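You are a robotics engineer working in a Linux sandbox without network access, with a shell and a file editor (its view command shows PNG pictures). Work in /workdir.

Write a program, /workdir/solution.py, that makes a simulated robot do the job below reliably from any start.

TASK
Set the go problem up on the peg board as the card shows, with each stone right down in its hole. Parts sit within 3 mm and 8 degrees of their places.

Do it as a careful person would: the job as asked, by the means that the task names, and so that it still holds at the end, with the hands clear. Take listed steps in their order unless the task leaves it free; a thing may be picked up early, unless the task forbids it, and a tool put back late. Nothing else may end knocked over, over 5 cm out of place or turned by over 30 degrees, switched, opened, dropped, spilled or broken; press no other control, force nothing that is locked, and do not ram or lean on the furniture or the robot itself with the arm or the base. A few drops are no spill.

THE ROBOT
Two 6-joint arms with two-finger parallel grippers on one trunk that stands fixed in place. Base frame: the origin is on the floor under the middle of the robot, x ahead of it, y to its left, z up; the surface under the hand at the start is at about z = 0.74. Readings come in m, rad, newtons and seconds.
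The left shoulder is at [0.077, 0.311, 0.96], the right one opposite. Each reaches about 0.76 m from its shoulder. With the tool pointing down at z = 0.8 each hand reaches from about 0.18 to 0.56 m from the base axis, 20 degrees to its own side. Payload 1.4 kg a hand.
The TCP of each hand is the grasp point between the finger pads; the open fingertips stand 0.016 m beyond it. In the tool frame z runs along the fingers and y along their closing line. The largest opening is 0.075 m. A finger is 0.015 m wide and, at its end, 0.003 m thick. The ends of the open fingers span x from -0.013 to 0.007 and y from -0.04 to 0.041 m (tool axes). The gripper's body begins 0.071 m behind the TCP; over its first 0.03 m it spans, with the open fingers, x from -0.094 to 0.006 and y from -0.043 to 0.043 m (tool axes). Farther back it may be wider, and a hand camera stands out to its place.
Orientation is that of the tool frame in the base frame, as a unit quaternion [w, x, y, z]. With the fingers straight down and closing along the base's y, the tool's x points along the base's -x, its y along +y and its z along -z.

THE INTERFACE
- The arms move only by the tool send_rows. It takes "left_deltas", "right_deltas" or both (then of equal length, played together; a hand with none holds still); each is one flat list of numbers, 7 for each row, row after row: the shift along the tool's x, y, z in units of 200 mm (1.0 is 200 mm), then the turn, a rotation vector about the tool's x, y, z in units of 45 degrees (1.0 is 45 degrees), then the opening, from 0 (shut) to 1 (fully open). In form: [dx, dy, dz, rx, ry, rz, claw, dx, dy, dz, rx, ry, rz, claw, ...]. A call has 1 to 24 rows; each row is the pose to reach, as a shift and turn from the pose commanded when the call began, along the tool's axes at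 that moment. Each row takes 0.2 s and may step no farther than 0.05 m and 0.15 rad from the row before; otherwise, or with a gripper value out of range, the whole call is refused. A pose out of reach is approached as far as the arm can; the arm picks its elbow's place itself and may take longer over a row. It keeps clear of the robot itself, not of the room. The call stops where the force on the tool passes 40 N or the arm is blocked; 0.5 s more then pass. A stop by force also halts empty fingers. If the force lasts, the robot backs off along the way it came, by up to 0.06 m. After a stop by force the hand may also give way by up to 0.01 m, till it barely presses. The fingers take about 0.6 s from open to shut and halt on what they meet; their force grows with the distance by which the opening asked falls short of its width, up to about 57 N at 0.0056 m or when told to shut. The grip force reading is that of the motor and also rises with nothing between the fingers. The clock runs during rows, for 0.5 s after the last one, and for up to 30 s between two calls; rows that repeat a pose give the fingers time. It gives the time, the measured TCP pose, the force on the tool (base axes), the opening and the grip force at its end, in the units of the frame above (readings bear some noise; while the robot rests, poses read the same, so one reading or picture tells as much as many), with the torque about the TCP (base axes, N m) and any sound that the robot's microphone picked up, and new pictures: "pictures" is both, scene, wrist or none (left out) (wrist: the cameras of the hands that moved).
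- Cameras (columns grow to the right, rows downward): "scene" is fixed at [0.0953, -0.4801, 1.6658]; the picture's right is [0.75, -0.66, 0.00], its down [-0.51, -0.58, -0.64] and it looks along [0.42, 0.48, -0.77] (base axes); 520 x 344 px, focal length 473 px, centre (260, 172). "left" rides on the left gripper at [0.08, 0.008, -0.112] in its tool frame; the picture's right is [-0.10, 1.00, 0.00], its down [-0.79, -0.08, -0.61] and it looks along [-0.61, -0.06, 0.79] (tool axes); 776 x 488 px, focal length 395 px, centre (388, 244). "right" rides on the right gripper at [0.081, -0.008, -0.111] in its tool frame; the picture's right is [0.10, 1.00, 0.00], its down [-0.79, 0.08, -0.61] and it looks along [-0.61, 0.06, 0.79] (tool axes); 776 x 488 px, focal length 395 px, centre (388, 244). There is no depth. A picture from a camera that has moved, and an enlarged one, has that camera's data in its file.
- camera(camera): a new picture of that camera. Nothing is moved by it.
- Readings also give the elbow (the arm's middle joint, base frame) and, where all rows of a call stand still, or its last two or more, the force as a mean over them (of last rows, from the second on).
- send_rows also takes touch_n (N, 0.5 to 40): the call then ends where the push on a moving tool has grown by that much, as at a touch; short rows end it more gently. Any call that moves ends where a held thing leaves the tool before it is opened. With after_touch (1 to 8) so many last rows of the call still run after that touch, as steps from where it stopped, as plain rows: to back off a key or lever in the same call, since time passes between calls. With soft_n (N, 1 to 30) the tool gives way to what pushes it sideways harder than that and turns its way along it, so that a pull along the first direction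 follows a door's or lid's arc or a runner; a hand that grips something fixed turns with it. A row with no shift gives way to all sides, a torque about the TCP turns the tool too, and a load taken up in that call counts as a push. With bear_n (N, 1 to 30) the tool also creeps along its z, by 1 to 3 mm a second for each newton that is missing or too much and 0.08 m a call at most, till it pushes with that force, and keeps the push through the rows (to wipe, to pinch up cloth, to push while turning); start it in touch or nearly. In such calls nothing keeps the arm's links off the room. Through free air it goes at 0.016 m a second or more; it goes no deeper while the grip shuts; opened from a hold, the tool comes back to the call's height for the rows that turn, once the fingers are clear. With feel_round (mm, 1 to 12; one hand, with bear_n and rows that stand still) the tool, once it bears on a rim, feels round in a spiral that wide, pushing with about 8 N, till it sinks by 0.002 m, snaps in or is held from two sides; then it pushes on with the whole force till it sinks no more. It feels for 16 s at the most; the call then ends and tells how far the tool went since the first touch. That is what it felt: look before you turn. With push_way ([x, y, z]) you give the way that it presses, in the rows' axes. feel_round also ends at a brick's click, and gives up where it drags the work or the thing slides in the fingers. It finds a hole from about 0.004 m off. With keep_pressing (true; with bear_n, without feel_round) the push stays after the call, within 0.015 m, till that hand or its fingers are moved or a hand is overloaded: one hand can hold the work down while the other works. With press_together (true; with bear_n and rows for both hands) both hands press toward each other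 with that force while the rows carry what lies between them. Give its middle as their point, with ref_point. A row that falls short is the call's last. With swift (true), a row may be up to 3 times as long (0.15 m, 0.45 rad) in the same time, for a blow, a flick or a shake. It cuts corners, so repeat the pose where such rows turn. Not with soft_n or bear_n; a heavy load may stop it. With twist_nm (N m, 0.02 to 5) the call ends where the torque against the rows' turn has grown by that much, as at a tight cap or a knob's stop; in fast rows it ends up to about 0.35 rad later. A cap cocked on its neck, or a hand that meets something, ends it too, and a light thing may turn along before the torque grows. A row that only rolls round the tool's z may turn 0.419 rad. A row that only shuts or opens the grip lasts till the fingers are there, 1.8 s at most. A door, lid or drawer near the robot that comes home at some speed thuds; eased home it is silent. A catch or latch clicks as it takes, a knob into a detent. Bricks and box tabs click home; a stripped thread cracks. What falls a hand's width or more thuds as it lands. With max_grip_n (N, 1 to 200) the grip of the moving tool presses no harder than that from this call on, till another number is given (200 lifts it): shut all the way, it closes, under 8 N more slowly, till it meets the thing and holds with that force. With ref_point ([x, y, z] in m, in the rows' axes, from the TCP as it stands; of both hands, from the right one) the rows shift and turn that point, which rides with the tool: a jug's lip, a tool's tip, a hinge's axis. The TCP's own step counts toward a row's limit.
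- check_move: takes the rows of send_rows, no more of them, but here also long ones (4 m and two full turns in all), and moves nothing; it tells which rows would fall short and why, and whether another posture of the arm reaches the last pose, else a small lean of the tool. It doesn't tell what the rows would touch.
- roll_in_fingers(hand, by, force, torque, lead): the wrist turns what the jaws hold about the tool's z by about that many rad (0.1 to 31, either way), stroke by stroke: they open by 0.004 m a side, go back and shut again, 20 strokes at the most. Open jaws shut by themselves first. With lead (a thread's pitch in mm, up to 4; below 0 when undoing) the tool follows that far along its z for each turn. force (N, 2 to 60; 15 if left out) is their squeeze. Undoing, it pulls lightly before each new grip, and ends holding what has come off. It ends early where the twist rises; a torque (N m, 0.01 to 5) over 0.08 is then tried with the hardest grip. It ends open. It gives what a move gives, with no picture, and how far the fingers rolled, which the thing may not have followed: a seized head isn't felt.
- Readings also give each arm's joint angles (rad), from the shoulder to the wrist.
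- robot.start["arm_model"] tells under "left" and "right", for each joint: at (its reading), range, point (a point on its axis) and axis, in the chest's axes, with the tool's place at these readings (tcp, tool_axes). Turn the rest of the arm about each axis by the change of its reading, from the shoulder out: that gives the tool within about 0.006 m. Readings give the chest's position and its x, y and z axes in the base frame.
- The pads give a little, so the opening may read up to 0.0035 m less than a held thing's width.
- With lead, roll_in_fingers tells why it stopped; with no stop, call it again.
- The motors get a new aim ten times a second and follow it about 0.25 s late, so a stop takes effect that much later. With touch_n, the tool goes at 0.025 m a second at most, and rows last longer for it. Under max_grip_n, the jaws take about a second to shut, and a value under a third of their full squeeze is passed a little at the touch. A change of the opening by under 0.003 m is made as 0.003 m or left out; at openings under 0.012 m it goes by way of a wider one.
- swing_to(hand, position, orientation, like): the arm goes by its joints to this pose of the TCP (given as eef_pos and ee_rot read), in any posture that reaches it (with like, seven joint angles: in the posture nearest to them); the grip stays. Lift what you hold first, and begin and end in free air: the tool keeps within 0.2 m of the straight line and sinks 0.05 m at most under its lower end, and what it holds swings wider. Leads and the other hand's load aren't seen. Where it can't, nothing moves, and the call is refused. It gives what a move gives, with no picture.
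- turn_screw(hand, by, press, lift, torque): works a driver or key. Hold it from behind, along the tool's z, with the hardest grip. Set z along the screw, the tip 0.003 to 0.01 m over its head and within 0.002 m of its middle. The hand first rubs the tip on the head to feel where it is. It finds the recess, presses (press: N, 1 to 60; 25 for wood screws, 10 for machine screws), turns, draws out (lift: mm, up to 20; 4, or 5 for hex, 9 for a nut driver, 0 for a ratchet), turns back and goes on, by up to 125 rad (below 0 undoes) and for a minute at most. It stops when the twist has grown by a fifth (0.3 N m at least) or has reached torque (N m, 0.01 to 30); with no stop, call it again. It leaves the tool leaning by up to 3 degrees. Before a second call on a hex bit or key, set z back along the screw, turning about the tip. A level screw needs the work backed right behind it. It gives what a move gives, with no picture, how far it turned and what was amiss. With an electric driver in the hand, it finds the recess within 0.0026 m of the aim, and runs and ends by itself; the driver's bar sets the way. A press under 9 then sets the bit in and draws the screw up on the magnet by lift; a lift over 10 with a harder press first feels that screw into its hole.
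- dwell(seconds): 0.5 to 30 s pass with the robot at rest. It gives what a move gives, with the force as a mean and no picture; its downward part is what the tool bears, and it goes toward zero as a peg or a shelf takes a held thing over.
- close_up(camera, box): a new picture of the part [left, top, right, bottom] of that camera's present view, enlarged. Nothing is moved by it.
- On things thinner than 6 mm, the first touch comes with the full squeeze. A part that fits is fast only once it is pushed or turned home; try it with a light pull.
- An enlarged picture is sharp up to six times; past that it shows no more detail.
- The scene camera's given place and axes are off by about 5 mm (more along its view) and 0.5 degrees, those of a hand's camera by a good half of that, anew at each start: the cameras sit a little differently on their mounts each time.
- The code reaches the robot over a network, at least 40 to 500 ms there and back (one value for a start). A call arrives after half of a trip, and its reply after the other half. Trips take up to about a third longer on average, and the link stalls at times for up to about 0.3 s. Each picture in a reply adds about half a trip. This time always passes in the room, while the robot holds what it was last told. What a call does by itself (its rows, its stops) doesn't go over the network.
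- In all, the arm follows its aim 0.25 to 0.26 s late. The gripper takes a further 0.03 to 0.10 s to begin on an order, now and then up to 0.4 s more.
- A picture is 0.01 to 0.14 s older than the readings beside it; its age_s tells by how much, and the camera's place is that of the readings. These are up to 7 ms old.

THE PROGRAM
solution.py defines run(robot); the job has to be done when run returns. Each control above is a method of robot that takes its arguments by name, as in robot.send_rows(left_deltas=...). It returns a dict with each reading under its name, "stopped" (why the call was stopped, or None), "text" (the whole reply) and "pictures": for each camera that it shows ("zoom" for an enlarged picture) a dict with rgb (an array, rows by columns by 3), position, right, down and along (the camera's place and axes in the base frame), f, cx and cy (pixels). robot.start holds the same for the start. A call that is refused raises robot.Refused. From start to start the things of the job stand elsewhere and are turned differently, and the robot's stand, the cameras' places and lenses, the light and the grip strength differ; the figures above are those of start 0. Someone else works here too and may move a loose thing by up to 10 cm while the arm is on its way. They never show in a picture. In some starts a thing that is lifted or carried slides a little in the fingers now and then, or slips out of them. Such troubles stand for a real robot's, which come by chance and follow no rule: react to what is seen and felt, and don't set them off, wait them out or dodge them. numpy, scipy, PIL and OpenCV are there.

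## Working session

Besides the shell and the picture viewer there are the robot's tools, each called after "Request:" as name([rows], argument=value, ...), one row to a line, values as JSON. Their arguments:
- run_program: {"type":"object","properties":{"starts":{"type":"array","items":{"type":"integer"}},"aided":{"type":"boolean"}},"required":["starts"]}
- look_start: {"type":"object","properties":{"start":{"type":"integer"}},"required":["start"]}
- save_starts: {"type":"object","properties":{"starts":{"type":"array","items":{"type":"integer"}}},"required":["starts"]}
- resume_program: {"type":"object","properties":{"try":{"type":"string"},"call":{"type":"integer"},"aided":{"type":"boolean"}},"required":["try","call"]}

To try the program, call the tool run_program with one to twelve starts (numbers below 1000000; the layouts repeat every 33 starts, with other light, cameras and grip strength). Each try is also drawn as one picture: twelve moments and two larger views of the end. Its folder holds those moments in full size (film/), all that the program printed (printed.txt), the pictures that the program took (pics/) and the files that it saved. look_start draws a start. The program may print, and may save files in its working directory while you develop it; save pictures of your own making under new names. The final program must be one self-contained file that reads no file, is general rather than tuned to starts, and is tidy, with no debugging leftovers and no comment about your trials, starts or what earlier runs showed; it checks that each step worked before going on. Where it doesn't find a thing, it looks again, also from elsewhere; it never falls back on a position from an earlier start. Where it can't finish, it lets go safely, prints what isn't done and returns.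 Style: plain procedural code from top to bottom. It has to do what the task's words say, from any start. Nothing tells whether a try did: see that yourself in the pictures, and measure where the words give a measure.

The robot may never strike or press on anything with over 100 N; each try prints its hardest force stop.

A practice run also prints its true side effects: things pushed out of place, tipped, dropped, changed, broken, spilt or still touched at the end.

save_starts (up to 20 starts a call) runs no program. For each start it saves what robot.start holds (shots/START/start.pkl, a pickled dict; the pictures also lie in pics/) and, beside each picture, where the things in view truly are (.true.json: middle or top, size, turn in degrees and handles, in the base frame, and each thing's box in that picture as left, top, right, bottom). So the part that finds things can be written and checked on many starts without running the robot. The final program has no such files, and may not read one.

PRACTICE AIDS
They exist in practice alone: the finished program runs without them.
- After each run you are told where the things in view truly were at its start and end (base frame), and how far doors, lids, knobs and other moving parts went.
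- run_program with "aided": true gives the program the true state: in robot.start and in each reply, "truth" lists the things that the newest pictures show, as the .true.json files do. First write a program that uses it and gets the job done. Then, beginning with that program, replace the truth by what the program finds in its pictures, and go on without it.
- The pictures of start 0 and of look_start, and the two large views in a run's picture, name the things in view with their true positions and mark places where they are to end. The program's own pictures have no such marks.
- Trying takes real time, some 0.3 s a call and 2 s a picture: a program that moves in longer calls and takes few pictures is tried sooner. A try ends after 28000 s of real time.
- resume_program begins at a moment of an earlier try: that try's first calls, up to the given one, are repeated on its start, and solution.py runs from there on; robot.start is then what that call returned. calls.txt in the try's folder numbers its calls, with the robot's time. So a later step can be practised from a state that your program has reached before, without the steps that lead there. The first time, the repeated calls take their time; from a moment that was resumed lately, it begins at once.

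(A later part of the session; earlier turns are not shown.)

View /workdir/v.png

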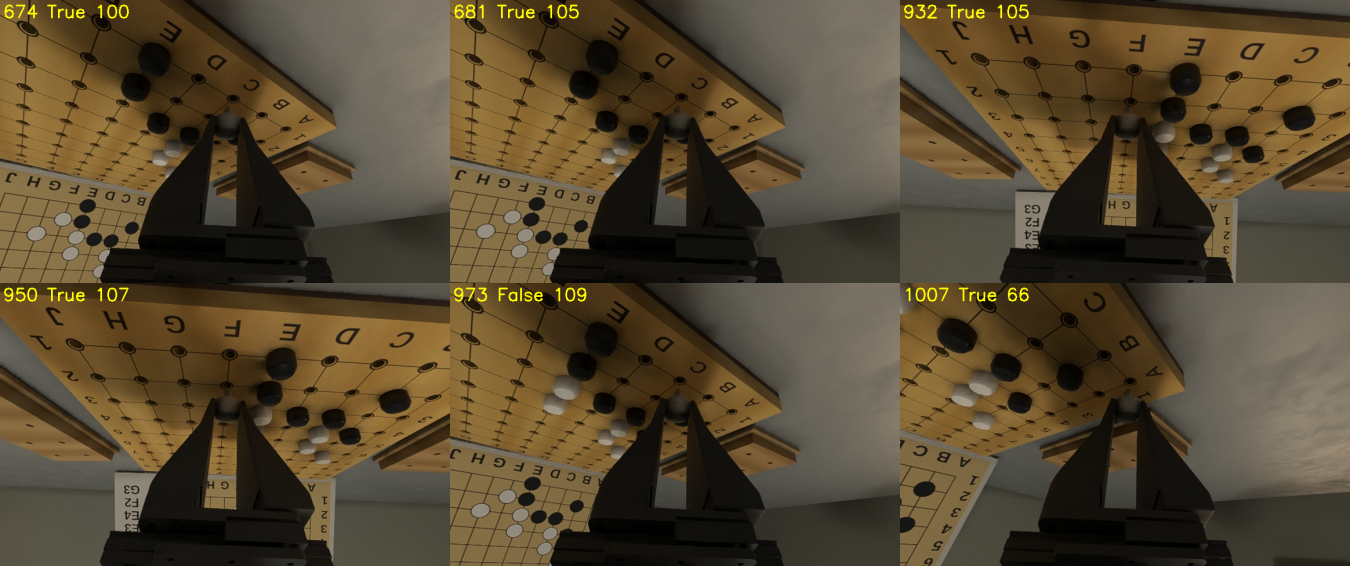

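```bash
cd /workdir; wc -l dev/p*.py; cat dev/p1.py
```

```text
  230 dev/p1.py
  337 dev/p2.py
  337 dev/p3.py
  322 dev/p4.py
  341 dev/p5.py
 1567 total
"""Sets the go problem of the card up on the peg board.

Each arm first calibrates itself on the board's holes and on its own fingertips. The card is read and the
stones are found with the hand cameras. Stones that lie on the table are turned over in steps, by gripping
them at one slant of the hand and laying them down at another. Every grip and every insertion is aimed by
camera and checked afterwards.
"""
import cv2
import numpy as np
from scipy.optimize import least_squares
from scipy.spatial import cKDTree
from scipy.spatial.transform import Rotation

MM = 0.001
DEG = np.pi / 180
UP = np.array([0.0, 0.0, 1.0])

# The things of the job.
TABLE_Z = 0.74
BOARD_Z = 0.76
RACK_Z = 0.761
PITCH = 30 * MM
RING_RADIUS = 4.7 * MM
BOARD_COLOUR = np.array([1.29, 1, 0.54])
WOODEN = 0.2
BOARD_BOXES = [np.array([[-150, -150, -20], [150, 150, 0]]) * MM]
RACK_BOXES = [np.array([[-88, -44, -13], [88, 44, 0]]) * MM, np.array([[-95, -50, -21], [95, 50, -13]]) * MM]
CARD_BOXES = [np.array([[-150, -270, -60], [150, 150, 0]]) * MM]
STAND_BOXES = [np.array(box) * MM for box in ([[-300, -700, 700], [210, 700, 870]], [[-30, 210, 700], [150, 390, 1000]],
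                                              [[-30, -390, 700], [150, -210, 1000]])]
CARD_Z, CARD_SLOPE, CARD_PITCH, CARD_PANEL = 0.873, 60 * DEG, 27.7 * MM, 146 * MM
RACK_HOLES = np.array([[x, y, 0] for x in (-66, -22, 22, 66) for y in (-22, 22)]) * MM
# A stone's head and peg as (radius, height), from the middle of the head's straight side.
HEAD = np.array([(0, -4.75), (8.4, -4.75), (9, -3.95), (9, 3.95), (7.2, 6.7), (3.5, 8.05), (0, 8.25)]) * MM
PEG = np.array([(0, -15.75), (1.35, -15.75), (3, -12.55), (3, -4.75)]) * MM
SEATED = 4.75 * MM
PEG_TIP = 15.75 * MM
RESTING_TILTS = np.array([0, 57.5, 90, 123, 160, 180]) * DEG

# The arm: upper arm, forearm, wrist link, the forearm's bend, and the wrist's centre in the tool frame.
UPPER_ARM, FOREARM, WRIST_LINK, FOREARM_BEND = 0.264, 0.2523, 0.0739, 0.2402
SHOULDER_OFFSET = 0.02
WRIST = np.array([-0.0442, 0.0, -0.1663])
JOINT_MIN = np.array([-1.6, -1.5, 0.52, -1.536, -1.536, -2.059])
JOINT_MAX = np.array([1.6, 2.05, 3.05, 1.536, 1.536, 2.059])
DOWN = np.diag([-1.0, 1.0, -1.0])
# The joints stick, so every pose that matters is approached from this side, as in a descent.
RUN_UP = np.array([1, 1, 1, -2, 2, 2]) * DEG
CARRY_Z = 0.795
PARKED = np.array([0.55, 0.0, 1.7, 1.35, 0, 0])
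IDLE_OPENING = 0.014
FULL_OPENING = 0.075
# Cross-sections of a finger in the tool frame: z, x from, x to, inner face, outer face (from the jaw's gap).
FINGER = np.array([(16, -6, 5.3, 0, 2.3), (14.8, -7.7, 6, 0, 3.1), (5, -16.5, 6, 0.4, 5.3), (-3, -24, 6, 0.8, 7),
                   (-20, -40, 6, 1.6, 13.5), (-40, -61, 6, 2.6, 22), (-57, -88, 6, 3.5, 31)]) * MM

# Where the tool looks at the board from to calibrate: x, y (to the arm's side) and z from the board, heading, slant.
CALIBRATION_VIEWS = [(-0.12, 0.1, 0.15, -25, 8), (-0.11, 0.05, 0.11, -80, 10), (-0.09, 0.04, 0.07, -20, 35),
                     (-0.1, 0.03, 0.08, -25, 0), (-0.1, -0.02, 0.1, 50, 5), (-0.03, -0.02, 0.07, -15, 25),
                     (-0.07, 0.17, 0.08, -75, 0), (0.02, 0.17, 0.08, -50, 25)]
CALIBRATED = ("base_error", "joint_error", "mount", "fingertips", "sightings")
LEAST_LEAN = 5 * DEG
MOST_MOVES = 90

RANDOM = np.random.default_rng(0)
ARMS = {}
WORLD = {}


class Trouble(Exception):
    """A step did not work out."""


# ---------------------------------------------------------------------------------------------- geometry

def unit(a):
    return a / (np.linalg.norm(a, axis=-1, keepdims=True) + 1e-12)


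def turn(vector):
    return Rotation.from_rotvec(vector).as_matrix()


def turn_of(matrix):
    return Rotation.from_matrix(matrix).as_rotvec()


def about(axis, angle):
    """Rotation matrices about a coordinate axis, for an array of angles."""
    i, j = (axis + 1) % 3, (axis + 2) % 3
    R = np.zeros(np.shape(angle) + (3, 3))
    R[..., axis, axis] = 1
    R[..., i, i] = R[..., j, j] = np.cos(angle)
    R[..., j, i] = np.sin(angle)
    R[..., i, j] = -np.sin(angle)
    return R


def placed(pose, points):
    return pose[0] + points @ pose[1].T


def local(pose, points):
    return (points - pose[0]) @ pose[1]


def compose(a, b):
    return placed(a, b[0]), a[1] @ b[1]


def inverse(pose):
    return -pose[0] @ pose[1], pose[1].T


def grid(*axes):
    return np.stack(np.meshgrid(*axes, indexing="ij"), -1).reshape(-1, len(axes)).astype(float)


def box_corners(box):
    return grid(*box.T)


def tool_turn(heading, slant):
    """Fingers down, the camera looking along the heading; a positive slant lowers the camera's side."""
    return about(2, heading) @ about(1, -np.asarray(slant)) @ DOWN


# -------------------------------------------------------------------------------------------- kinematics

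def pose_at(base, q):
    """The tool's pose at the joint angles q: swing, shoulder, elbow, wrist pitch, wrist side, roll."""
    forearm, pitch = q[..., 1] + q[..., 2] - FOREARM_BEND, q[..., 1] + q[..., 2] + q[..., 3]
    out = SHOULDER_OFFSET + UPPER_ARM * np.sin(q[..., 1]) + FOREARM * np.sin(forearm) + WRIST_LINK * np.sin(pitch)
    high = UPPER_ARM * np.cos(q[..., 1]) + FOREARM * np.cos(forearm) + WRIST_LINK * np.cos(pitch)
    R = about(2, q[..., 0]) @ about(1, pitch - np.pi) @ about(0, q[..., 4]) @ about(2, q[..., 5]) @ DOWN
    return base + np.stack([out * np.cos(q[..., 0]), out * np.sin(q[..., 0]), high], -1) - R @ WRIST, R


def joints_at(base, pose):
    """The joint angles for tool poses; out of reach the elbow comes out straight, beyond its limit."""
    w = pose[0] + pose[1] @ WRIST - base
    swing = np.arctan2(w[..., 1], w[..., 0])
    M = about(2, -swing) @ pose[1] @ DOWN
    pitch = np.arctan2(M[..., 0, 2], M[..., 2, 2])
    out = np.hypot(w[..., 0], w[..., 1]) - SHOULDER_OFFSET + WRIST_LINK * np.sin(pitch)
    high = w[..., 2] + WRIST_LINK * np.cos(pitch)
    bend = np.arccos(np.clip((out ** 2 + high ** 2 - UPPER_ARM ** 2 - FOREARM ** 2) / (2 * UPPER_ARM * FOREARM), -1, 1))
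    shoulder = np.arctan2(out, high) - np.arctan2(FOREARM * np.sin(bend), UPPER_ARM + FOREARM * np.cos(bend))
    elbow = bend + FOREARM_BEND
    return np.stack([swing, shoulder, elbow, np.pi + pitch - shoulder - elbow,
                     -np.arcsin(np.clip(M[..., 1, 2], -1, 1)), np.arctan2(M[..., 1, 0], M[..., 1, 1])], -1)


def true_pose(arm, q):
    return pose_at(arm["base"] + arm["base_error"], q + arm["joint_error"])


def motor_joints(arm, pose):
    return joints_at(arm["base"] + arm["base_error"], pose) - arm["joint_error"]


def joint_room(arm, q):
    """How far the joints stay from their limits, both as the motors count and truly."""
    both = np.stack([q, q + arm["joint_error"]])
    return np.minimum(both - JOINT_MIN, JOINT_MAX - both).min(axis=(0, -1))


def read_pose(reply, name):
    w, x, y, z = reply[name + "_ee_rot"]
    return np.array(reply[name + "_eef_pos"]), Rotation.from_quat([x, y, z, w]).as_matrix()


def camera_pose(picture):
    axes = np.array([picture["right"], picture["down"], picture["along"]]).T
    return np.array(picture["position"]), Rotation.from_matrix(axes).as_matrix()


def new_arm(robot, name):
    start = robot.start
    model = start["arm_model"][name]
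    base = np.array(start["chest position"]) + [*model["point"][0][:2], model["point"][1][2]]
    tool = read_pose(start, name)
    mount = compose(inverse(tool), camera_pose(start["pictures"][name]))
    return {"robot": robot, "name": name, "side": np.sign(base[1]), "base": base, "base_error": np.zeros(3),
            "joint_error": np.zeros(6), "given_mount": mount, "mount": mount, "fingertips": None, "sightings": [],
            "balance": np.ones(3, np.float32), "aim": joints_at(base, tool), "read": joints_at(base, tool),
            "gap": start[name + "_opening"], "opening": start[name + "_opening"], "held": None}


# ------------------------------------------------------------------------------------------------ motion

def path_rows(arm, waypoints, step):
    """Joint angles from the present aim through the waypoints, in rows that the robot accepts."""
    rows, q = [], arm["aim"]
    for goal in waypoints:
        p, R = pose_at(arm["base"], np.linspace(q, goal, 9))
        shift = np.linalg.norm(np.diff(p, axis=0), axis=1).max() * 8
        swing = np.linalg.norm(turn_of(R[1:] @ R[:-1].transpose(0, 2, 1)), axis=1).max() * 8
        rows += list(np.linspace(q, goal, int(max(shift / step, swing / 0.13)) + 2)[1:])
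        q = goal
    return rows


def send(arm, rows, opening=None, **options):
    """Plays rows of joint angles. Returns the last reply; raises Trouble where the arm did not get through them."""
    name, robot = arm["name"], arm["robot"]
    if opening is not None:
        arm["opening"] = opening
    for first in range(0, len(rows), 20):
        part = np.array(rows[first:first + 20])
        p0, R0 = pose_at(arm["base"], arm["aim"])
        p, R = pose_at(arm["base"], part)
        deltas = np.c_[(p - p0) @ R0 / 0.2, turn_of(R0.T @ R) / (45 * DEG), np.full(len(part), min(arm["opening"] / FULL_OPENING, 1))]
        try:
            reply = robot.send_rows(**{name + "_deltas": deltas.ravel().tolist()}, **options)
            arm.update(aim=part[-1], read=joints_at(arm["base"], read_pose(reply, name)), gap=reply[name + "_opening"])
            if reply["stopped"] or "out of reach" in reply["text"] or np.abs(arm["read"] - arm["aim"]).max() > 6 * DEG:
                # Rows count from the commanded pose, so that is made a known one again.
                log('SHORT',reply['stopped'],[k+': '+str(v) for k,v in reply.items() if 'reach' in k],(arm['read']-arm['aim'])/DEG)  # DEV
                arm["aim"] = arm["read"]
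                robot.swing_to(hand=name, position=list(reply[name + "_eef_pos"]), orientation=list(reply[name + "_ee_rot"]))
                raise Trouble(f"the {name} arm stopped: {reply['stopped'] or 'it could not go on'}")
        except robot.Refused as refusal:
            raise Trouble(f"a move of the {name} arm was refused: {refusal}")
    return reply


def move(arm, waypoints, opening=None, step=0.04, rest=0, **options):
    rows = path_rows(arm, waypoints, step)
    return send(arm, rows + rows[-1:] * rest, opening, **options)
```

```bash
cd /workdir; cat dev/p2.py
```

```text
# ---------------------------------------------------------------------------------------------- pictures

def project(view, points):
    seen = local(view["pose"], points)
    return seen[..., :2] / np.maximum(seen[..., 2:], 1e-4) * view["f"] + view["centre"]


def rays(view, pixels):
    return np.concatenate([(pixels - view["centre"]) / view["f"], np.ones(pixels.shape[:-1] + (1,))], -1) @ view["pose"][1].T


def at_height(view, pixels, z):
    eye, ray = view["pose"][0], rays(view, pixels)
    return eye + ray * (z - eye[2]) / ray[..., 2:]


def sample(image, pixels, outside=0.0):
    flat = pixels.reshape(-1, 2).astype(np.float32)
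    table = np.concatenate([flat, np.zeros((1024 - len(flat) % 1024, 2), np.float32)]).reshape(-1, 1024, 2)
    values = cv2.remap(image, table, None, cv2.INTER_LINEAR, borderMode=cv2.BORDER_CONSTANT, borderValue=(outside,) * 3)
    return values.reshape((-1,) + image.shape[2:])[:len(flat)].reshape(pixels.shape[:-1] + image.shape[2:])


def blurred(image, sigma):
    return cv2.GaussianBlur(image, (0, 0), sigma)


def woodness(rgb):
    return (rgb[..., 0] - rgb[..., 2]) / (rgb[..., 0] + rgb[..., 2] + 12)


def finger_piece(sections, side, gap):
    return np.array([(x, side * (gap / 2 + y), s[0]) for s in sections for x in s[1:3] for y in s[3:5]])


def paint_hull(mask, view, points, value, grow=0):
    """Fills the picture of a convex body, as far as it lies before the camera."""
    seen = local(view["pose"], points)
    front, back = seen[seen[:, 2] > 0.01], seen[seen[:, 2] <= 0.01]
    cuts = [a + (b - a) * (a[2] - 0.01) / (a[2] - b[2]) for a in front for b in back]
    if len(front):
        pixels = project(view, placed(view["pose"], np.array([*front, *cuts])))
        hull = cv2.convexHull(np.round(np.clip(pixels, -30000, 30000)).astype(np.int32))
        cv2.fillConvexPoly(mask, hull, value)
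        cv2.polylines(mask, [hull], True, value, 1 + 2 * int(grow))


def free_mask(arm, lens, shape, gap):
    """Which pixels of the hand's camera the gripper leaves free."""
    own, free = dict(lens, pose=arm["mount"]), np.ones(shape, np.float32)
    doubt = 0.4 * MM if arm["fingertips"] is not None else 7 * MM
    for side in (-1, 1):
        for k in range(len(FINGER) - 1):
            paint_hull(free, own, finger_piece(FINGER[k:k + 2], side, gap), 0, (doubt + k * 0.3 * MM) * own["f"] / 0.14)
    half = max(gap / 2 + 0.033, 0.056)
    paint_hull(free, own, grid([-0.09, 0.006], [-half, half], [-0.1, -0.056]), 0, (doubt + 2 * MM) * own["f"] / 0.09)
    return free


def lens_of(picture):
    return {"f": picture["f"], "centre": np.array([picture["cx"], picture["cy"]]) - 0.5}


def new_view(arm, picture, pose):
    """A picture with its camera's true pose."""
    rgb = picture["rgb"] * arm["balance"]
    return dict(lens_of(picture), pose=pose, rgb=rgb, light=np.log(rgb.mean(2) + 8), wood=woodness(blurred(rgb, 0.8)),
                free=free_mask(arm, lens_of(picture), rgb.shape[:2], arm["gap"]))


def look(arm):
    """A picture of the hand's camera. Where it shows the board, the board gives the camera's pose."""
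    picture = arm["robot"].camera(camera=arm["name"])["pictures"][arm["name"]]
    view = new_view(arm, picture, compose(true_pose(arm, arm["aim"]), arm["mount"]))
    view["on_board"] = camera_on_board(view)
    if view["on_board"] is not None and WORLD["calibrated"]:
        board = compose(view["pose"], inverse(view["on_board"]))
        near = view["pose"][0] + 0.15 * view["pose"][1][:, 2]
        if np.linalg.norm(placed(WORLD["board"], local(board, near)) - near) > 9 * MM or \
                np.linalg.norm(turn_of(WORLD["board"][1].T @ board[1])) > 2.5 * DEG:
            move_board(board)
        view["pose"] = compose(WORLD["board"], view["on_board"])
    return view


def close_up(arm, view, point, width):
    """An enlarged picture of the place round a point, about so wide there."""
    rows, columns = view["light"].shape
    half = np.clip(width * view["f"] / local(view["pose"], point)[2], columns / 6, columns) / 2 * np.array([1, rows / columns])
    middle = np.clip(project(view, point), half, [columns, rows] - half)
    box = [int(edge) for edge in (*(middle - half), *(middle + half))]
    picture = arm["robot"].close_up(camera=arm["name"], box=box)["pictures"]["zoom"]
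    return dict(new_view(arm, picture, view["pose"]), on_board=view["on_board"])


def tool_in(arm, view):
    return compose(view["pose"], inverse(arm["mount"]))


# ------------------------------------------------------------------------------------ fitting to pictures

def pose_step(view, pose, points, normals, offsets, weights):
    """Normal equations for a shift and turn of a body whose points are to move by offsets along picture normals."""
    seen = local(view["pose"], points)
    pull = np.c_[normals, -(normals * seen[:, :2]).sum(1) / seen[:, 2]] * view["f"] / seen[:, 2:] @ view["pose"][1].T
    J = np.c_[pull, np.cross(points - pose[0], pull)]
    return J.T @ (J * weights[:, None]), J.T @ (offsets * weights)


def fit_body(views, pose, measure, spread, reaches, axes=np.eye(3), expected=None):
    """Moves a rigid body till its outline lies on the pictures' edges.

    measure(view, pose, reach) gives points, picture normals, the offsets to the edges found and their weights.
    spread tells how far the shift and turn along the given axes may well differ from the expected pose.
    """
    expected = expected or pose
    frame = np.kron(np.eye(2), axes)
    prior = frame @ np.diag(np.asarray(spread, float) ** -2) @ frame.T
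    for reach in reaches:
        A, b = prior.copy(), prior @ np.r_[expected[0] - pose[0], turn_of(expected[1] @ pose[1].T)]
        found = [measure(view, pose, reach) for view in views]
        step = np.zeros(6)
        for softness in (1.0, 0.4, 0.25):
            moved = pose[0] + step[:3], turn(step[3:]) @ pose[1]
            sums = [A, b]
            for view, (points, normals, offsets, weights) in zip(views, found):
                left = offsets - ((project(view, placed(moved, local(pose, points))) - project(view, points)) * normals).sum(1)
                terms = pose_step(view, pose, points, normals, offsets, weights / (1 + (left / (softness * reach)) ** 2) ** 2)
                sums = [sums[0] + terms[0], sums[1] + terms[1]]
            step = np.linalg.solve(*sums)
        pose = pose[0] + step[:3], turn(step[3:]) @ pose[1]
    return pose


def strongest(response, reach):
    """Where rows of responses, sampled from -reach to reach, peak (nearer peaks preferred), and how high."""
    where = np.linspace(-reach, reach, response.shape[1])
    k = 1 + (response * np.exp(-0.5 * (where / reach) ** 2))[:, 1:-1].argmax(1)
    a, b, c = (response[np.arange(len(k)), k + i] for i in (-1, 0, 1))
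    fraction = np.clip(0.5 * (a - c) / np.minimum(a - 2 * b + c, -1e-9), -1, 1)
    return where[k] + fraction * (where[1] - where[0]), np.maximum(b, 0)


def across(image, pixels, normals, reach, span=1.0):
    """How much the image grows along the normals, at places from -reach to reach."""
    line = pixels[:, None] + normals[:, None] * np.linspace(-reach, reach, 2 * int(reach) + 5)[:, None]
    return sample(image, line + span * normals[:, None]) - sample(image, line - span * normals[:, None])


def hull_outline(view, corners, spacing):
    """Points along the outline of a convex body, with their outward normals in the picture."""
    pixels = project(view, corners)
    ring = cv2.convexHull(pixels.astype(np.float32), returnPoints=False).ravel()
    points, normals = [], []
    for i, j in zip(ring, np.roll(ring, -1)):
        count = int(np.linalg.norm(corners[j] - corners[i]) / spacing) + 1
        points.append(corners[i] + (corners[j] - corners[i]) * ((np.arange(count) + 0.5) / count)[:, None])
        normal = unit((pixels[j] - pixels[i])[::-1] * [1, -1])
        normals.append(np.tile(normal * np.sign(normal @ (pixels[i] - pixels.mean(0))), (count, 1)))
    return np.concatenate(points), np.concatenate(normals)


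# --------------------------------------------------------------------------------------------- the board

def dark_spots(view):
    """Dark spots of a hole's size on wood, as places in the board's plane, the clearest first."""
    xs, ys = np.arange(0.2, 0.85, MM), np.arange(-0.5, 0.5, MM)
    places = grid(xs, ys, [BOARD_Z]).reshape(len(xs), len(ys), 3)
    pixels = project(view, places)
    light = sample(view["light"], pixels, float(view["light"].mean()))
    on_wood = cv2.blur((sample(view["wood"], pixels) > WOODEN).astype(np.float32), (21, 21)) > 0.5
    depth = blurred(light, 7) - blurred(light, 3)
    peaks = (depth == cv2.dilate(depth, np.ones((11, 11)))) & (depth > 0.07) & on_wood & (sample(view["free"], pixels) > 0.9)
    peaks &= depth > 0.3 * np.median(np.sort(np.r_[0, depth[peaks]])[-15:])
    return places[peaks][np.argsort(-depth[peaks]), :2]


def largest_lattice(spots, headings):
    """The largest set of spots on a square lattice of the board's pitch: their lattice numbers and indices."""
    tree, nodes = cKDTree(spots), grid(range(-8, 10), range(-8, 10))
    best = np.zeros((0, 2)), np.zeros(0, int)
    for heading, seed in grid(headings, range(min(len(spots), 50))):
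        numbers = grid([0, 1], [0, 1])
        miss, index = tree.query(spots[int(seed)] + PITCH * numbers @ about(2, heading)[:2, :2].T)
        if seed in best[1] or miss.max() > 0.4 * PITCH:
            continue
        for reach in (2, 3, 4, 5, 7, 10):
            H = None
            if len(numbers) >= 9 and np.ptp(numbers, axis=0).min() >= 2:
                H = cv2.findHomography(numbers, spots[index])[0]
            if H is None:
                H = np.r_[np.linalg.lstsq(np.c_[numbers, np.ones(len(index))], spots[index], rcond=None)[0].T, [[0, 0, 1]]]
            near = nodes[np.abs(nodes - 0.5).max(1) < reach]
            miss, index = tree.query(cv2.perspectiveTransform(near[None], H)[0])
            numbers, index = near[miss < 3.5 * MM], index[miss < 3.5 * MM]
            if len(index) < 4:
                break
        if len(index) > max(len(best[1]), 3):
            steps = np.linalg.lstsq(np.c_[numbers, np.ones(len(index))], spots[index], rcond=None)[0][:2]
            if np.abs(np.log(np.linalg.svd(steps)[1] / PITCH + 1e-9)).max() < 0.3:
                best = numbers, index
    return best


def fit_camera(view, points, pixels):
    """The view with its camera moved so that the points show at the pixels, and the misses that remain."""
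    def moved(x):
        return dict(view, pose=(view["pose"][0] + x[:3], turn(x[3:]) @ view["pose"][1]))
    fit = least_squares(lambda x: (project(moved(x), points) - pixels).ravel(), np.zeros(6), loss="soft_l1", f_scale=0.3)
    return moved(fit.x), np.linalg.norm(fit.fun.reshape(-1, 2), axis=1)


def ring_centres(view, nodes):
    """The centres of the printed rings near the nodes, and which of them show whole."""
    angles = (np.arange(4)[:, None] * 90 + [22, 37, 53, 68]).ravel() * DEG
    spokes = np.c_[np.cos(angles), np.sin(angles), 0 * angles]
    radii = RING_RADIUS + np.arange(-1.6, 4.3, 0.2) * MM
    light = np.exp(sample(view["light"], project(view, nodes[:, None, None] + spokes[:, None] * radii[:, None])))
    outside = light[..., -5:].mean(-1)
    rise = np.maximum(np.diff(light), 0) ** 2 + 1e-9
    edges = (rise * (radii[1:] + radii[:-1]) / 2).sum(-1) / rise.sum(-1)
    A = np.c_[spokes[:, :2], np.ones(len(spokes))]
    circles = edges @ np.linalg.pinv(A).T
    whole = ((edges - circles @ A.T).std(1) < 0.4 * MM) & (outside.min(1) > 0.7 * outside.max(1))
    whole &= ((light.min(-1) / outside).max(1) < 0.85) & (np.abs(circles[:, 2] - RING_RADIUS) < 0.9 * MM)
    return nodes + np.c_[circles[:, :2], np.zeros(len(nodes))], whole


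def camera_on_board(view):
    """The camera's pose in the board's frame (origin in the middle hole, x along the numbers), or None."""
    board = WORLD["board"]
    spots = dark_spots(view)
    if len(spots) < 10:
        return None
    heading = 0.0 if board is None else np.arctan2(board[1][1, 0], board[1][0, 0])
    numbers, index = largest_lattice(spots, heading + np.array([0, 25, -25]) * DEG)
    if len(index) < 10:
        return None
    nodes, spots = np.c_[numbers * PITCH, np.zeros(len(index))], np.c_[spots[index], np.full(len(index), BOARD_Z)]
    seen = fit_camera(dict(view, pose=(view["pose"][0] - (spots - nodes).mean(0), view["pose"][1])), nodes, project(view, spots))[0]
    nodes = grid(range(-10, 11), range(-10, 11), [0]) * PITCH
    eye = seen["pose"][0]
    visible = (eye[2] / ((nodes - eye) ** 2).sum(1) > 1.3) & (sample(view["free"], project(seen, nodes)) > 0.9)
    for _ in range(2):
        centres, whole = ring_centres(seen, nodes)
        whole &= visible
        if whole.sum() < 10 or np.linalg.svd(nodes[whole] - nodes[whole].mean(0))[1][1] < 1.5 * PITCH:
            return None
        seen, misses = fit_camera(seen, nodes[whole], project(seen, centres[whole]))
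    if np.median(misses) > 0.5:
        return None
    # Which 9 by 9 nodes are the board: those with the holes, and with wood between and round them.
    cells = project(seen, nodes + [PITCH / 2, PITCH / 2, 0])
    wooden = np.where(sample(view["wood"], cells) > WOODEN, 0.5, -1.5) * (sample(view["free"], cells) > 0.9)
    score = cv2.filter2D((3.0 * whole - visible).reshape(21, 21), -1, np.ones((9, 9)), borderType=cv2.BORDER_CONSTANT)
    score += cv2.filter2D(wooden.reshape(21, 21), -1, np.ones((10, 10)), borderType=cv2.BORDER_CONSTANT)
    score = score.ravel()
    if board is not None:
        middle = placed(seen["pose"], local(view["pose"], board[0]))
        score = score + 4 * (np.linalg.norm(nodes - middle, axis=1) < PITCH / 2)
    second, first = np.argsort(score)[-2:]
    if score[first] - score[second] < 3:
        return None
    return seen["pose"][0] - nodes[first], seen["pose"][1]


def move_board(seen):
    """Takes the board to be where it was seen, with the stones in its holes."""
    WORLD["board"] = np.r_[seen[0][:2], BOARD_Z], about(2, np.arctan2(seen[1][1, 0], seen[1][0, 0]))
    for stone in WORLD["stones"]:
        if stone["hole"]:
            stone["pose"] = hole_place(stone["hole"]) + SEATED * UP, np.eye(3)


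def hole_place(hole):
    """The mouth of the hole (column, row), both counted from 0 at A1."""
    return placed(WORLD["board"], np.array([hole[1] - 4, 4 - hole[0], 0]) * PITCH)


def hole_name(hole):
    return "ABCDEFGHJ"[hole[0]] + str(hole[1] + 1)


# ------------------------------------------------------------------------------------------- calibration

def balance_colours(arm, view):
    """Sets the camera's colour gains so that the board shows in its own colour."""
    pixels = project(dict(view, pose=view["on_board"]), grid(np.arange(-3.5, 4), np.arange(-3.5, 4), [0]) * PITCH)
    colours = sample(view["rgb"], pixels[sample(view["free"], pixels) > 0.9]) + 1
    arm["balance"] = (arm["balance"] * BOARD_COLOUR / np.median(colours / colours[:, 1:2], axis=0)).astype(np.float32)


def fit_arms():
    """Fits the joints' errors, the cameras' mounts and the board's pose to all sightings. Returns the worst misfit."""
    arms = [arm for arm in ARMS.values() if arm["sightings"]]
    spread = np.r_[np.array([1.5, 1, 1, 3, 3, 3]) * DEG, [1 * MM] * 3, [4 * MM] * 3, [0.35 * DEG] * 3]

    def misfit(x):
        WORLD["board"] = board = np.array([x[0], x[1], BOARD_Z]), about(2, x[2])
        misses, priors = [], [x[3:]]
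        for arm, errors in zip(arms, x[3:].reshape(len(arms), -1) * spread):
            arm["joint_error"], arm["base_error"] = errors[:6], errors[6:9]
            arm["mount"] = mount = arm["given_mount"][0] + errors[9:12], turn(errors[12:]) @ arm["given_mount"][1]
            for q, on_board in arm["sightings"]:
                model, seen = compose(true_pose(arm, q), mount), compose(board, on_board)
                misses += [(model[0] - seen[0]) / MM, turn_of(model[1] @ seen[1].T) / (0.2 * DEG)]
            if arm["fingertips"] is not None:
                priors.append((placed(mount, arm["fingertips"]) - FINGER[0, 0] * UP) / (0.05 * MM))
        return np.concatenate(priors + misses)

    start = np.r_[WORLD["board"][0][:2], turn_of(WORLD["board"][1])[2], np.zeros(len(arms) * len(spread))]
    misses = misfit(least_squares(misfit, start, x_scale="jac").x)
    return np.abs(misses).max()


def find_fingertips(arm, view):
    """Finds the point between the open fingertips in the camera's frame."""
    tool = tool_in(arm, view)
    tips = placed(tool, FINGER[0, 0] * UP)
    zoom = close_up(arm, view, tips, 0.11)
    image = blurred(zoom["light"], 1.2)

    def measure(view, pose, reach):
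        outlines = [hull_outline(view, placed(pose, finger_piece(FINGER[:4], side, arm["gap"]) - FINGER[0, 0] * UP), 0.3 * MM)
                    for side in (-1, 1)]
        points, normals = (np.concatenate(part) for part in zip(*outlines))
        near_tip = local(pose, points)[:, 2] > -15 * MM
        points, normals = points[near_tip], normals[near_tip]
        offsets, contrast = strongest(across(image, project(view, points), normals, reach), reach)
        return points, normals, offsets, np.minimum(contrast / 0.15, 1)

    pose = fit_body([zoom], (tips, tool[1]), measure, [5 * MM] * 3 + [0.1 * DEG] * 3, (30, 20, 12, 8, 5, 4))
    _, _, offsets, weights = measure(zoom, pose, 5)
    if np.mean(weights * (np.abs(offsets) < 2.5)) > 0.6:
        arm["fingertips"] = local(zoom["pose"], pose[0])
```

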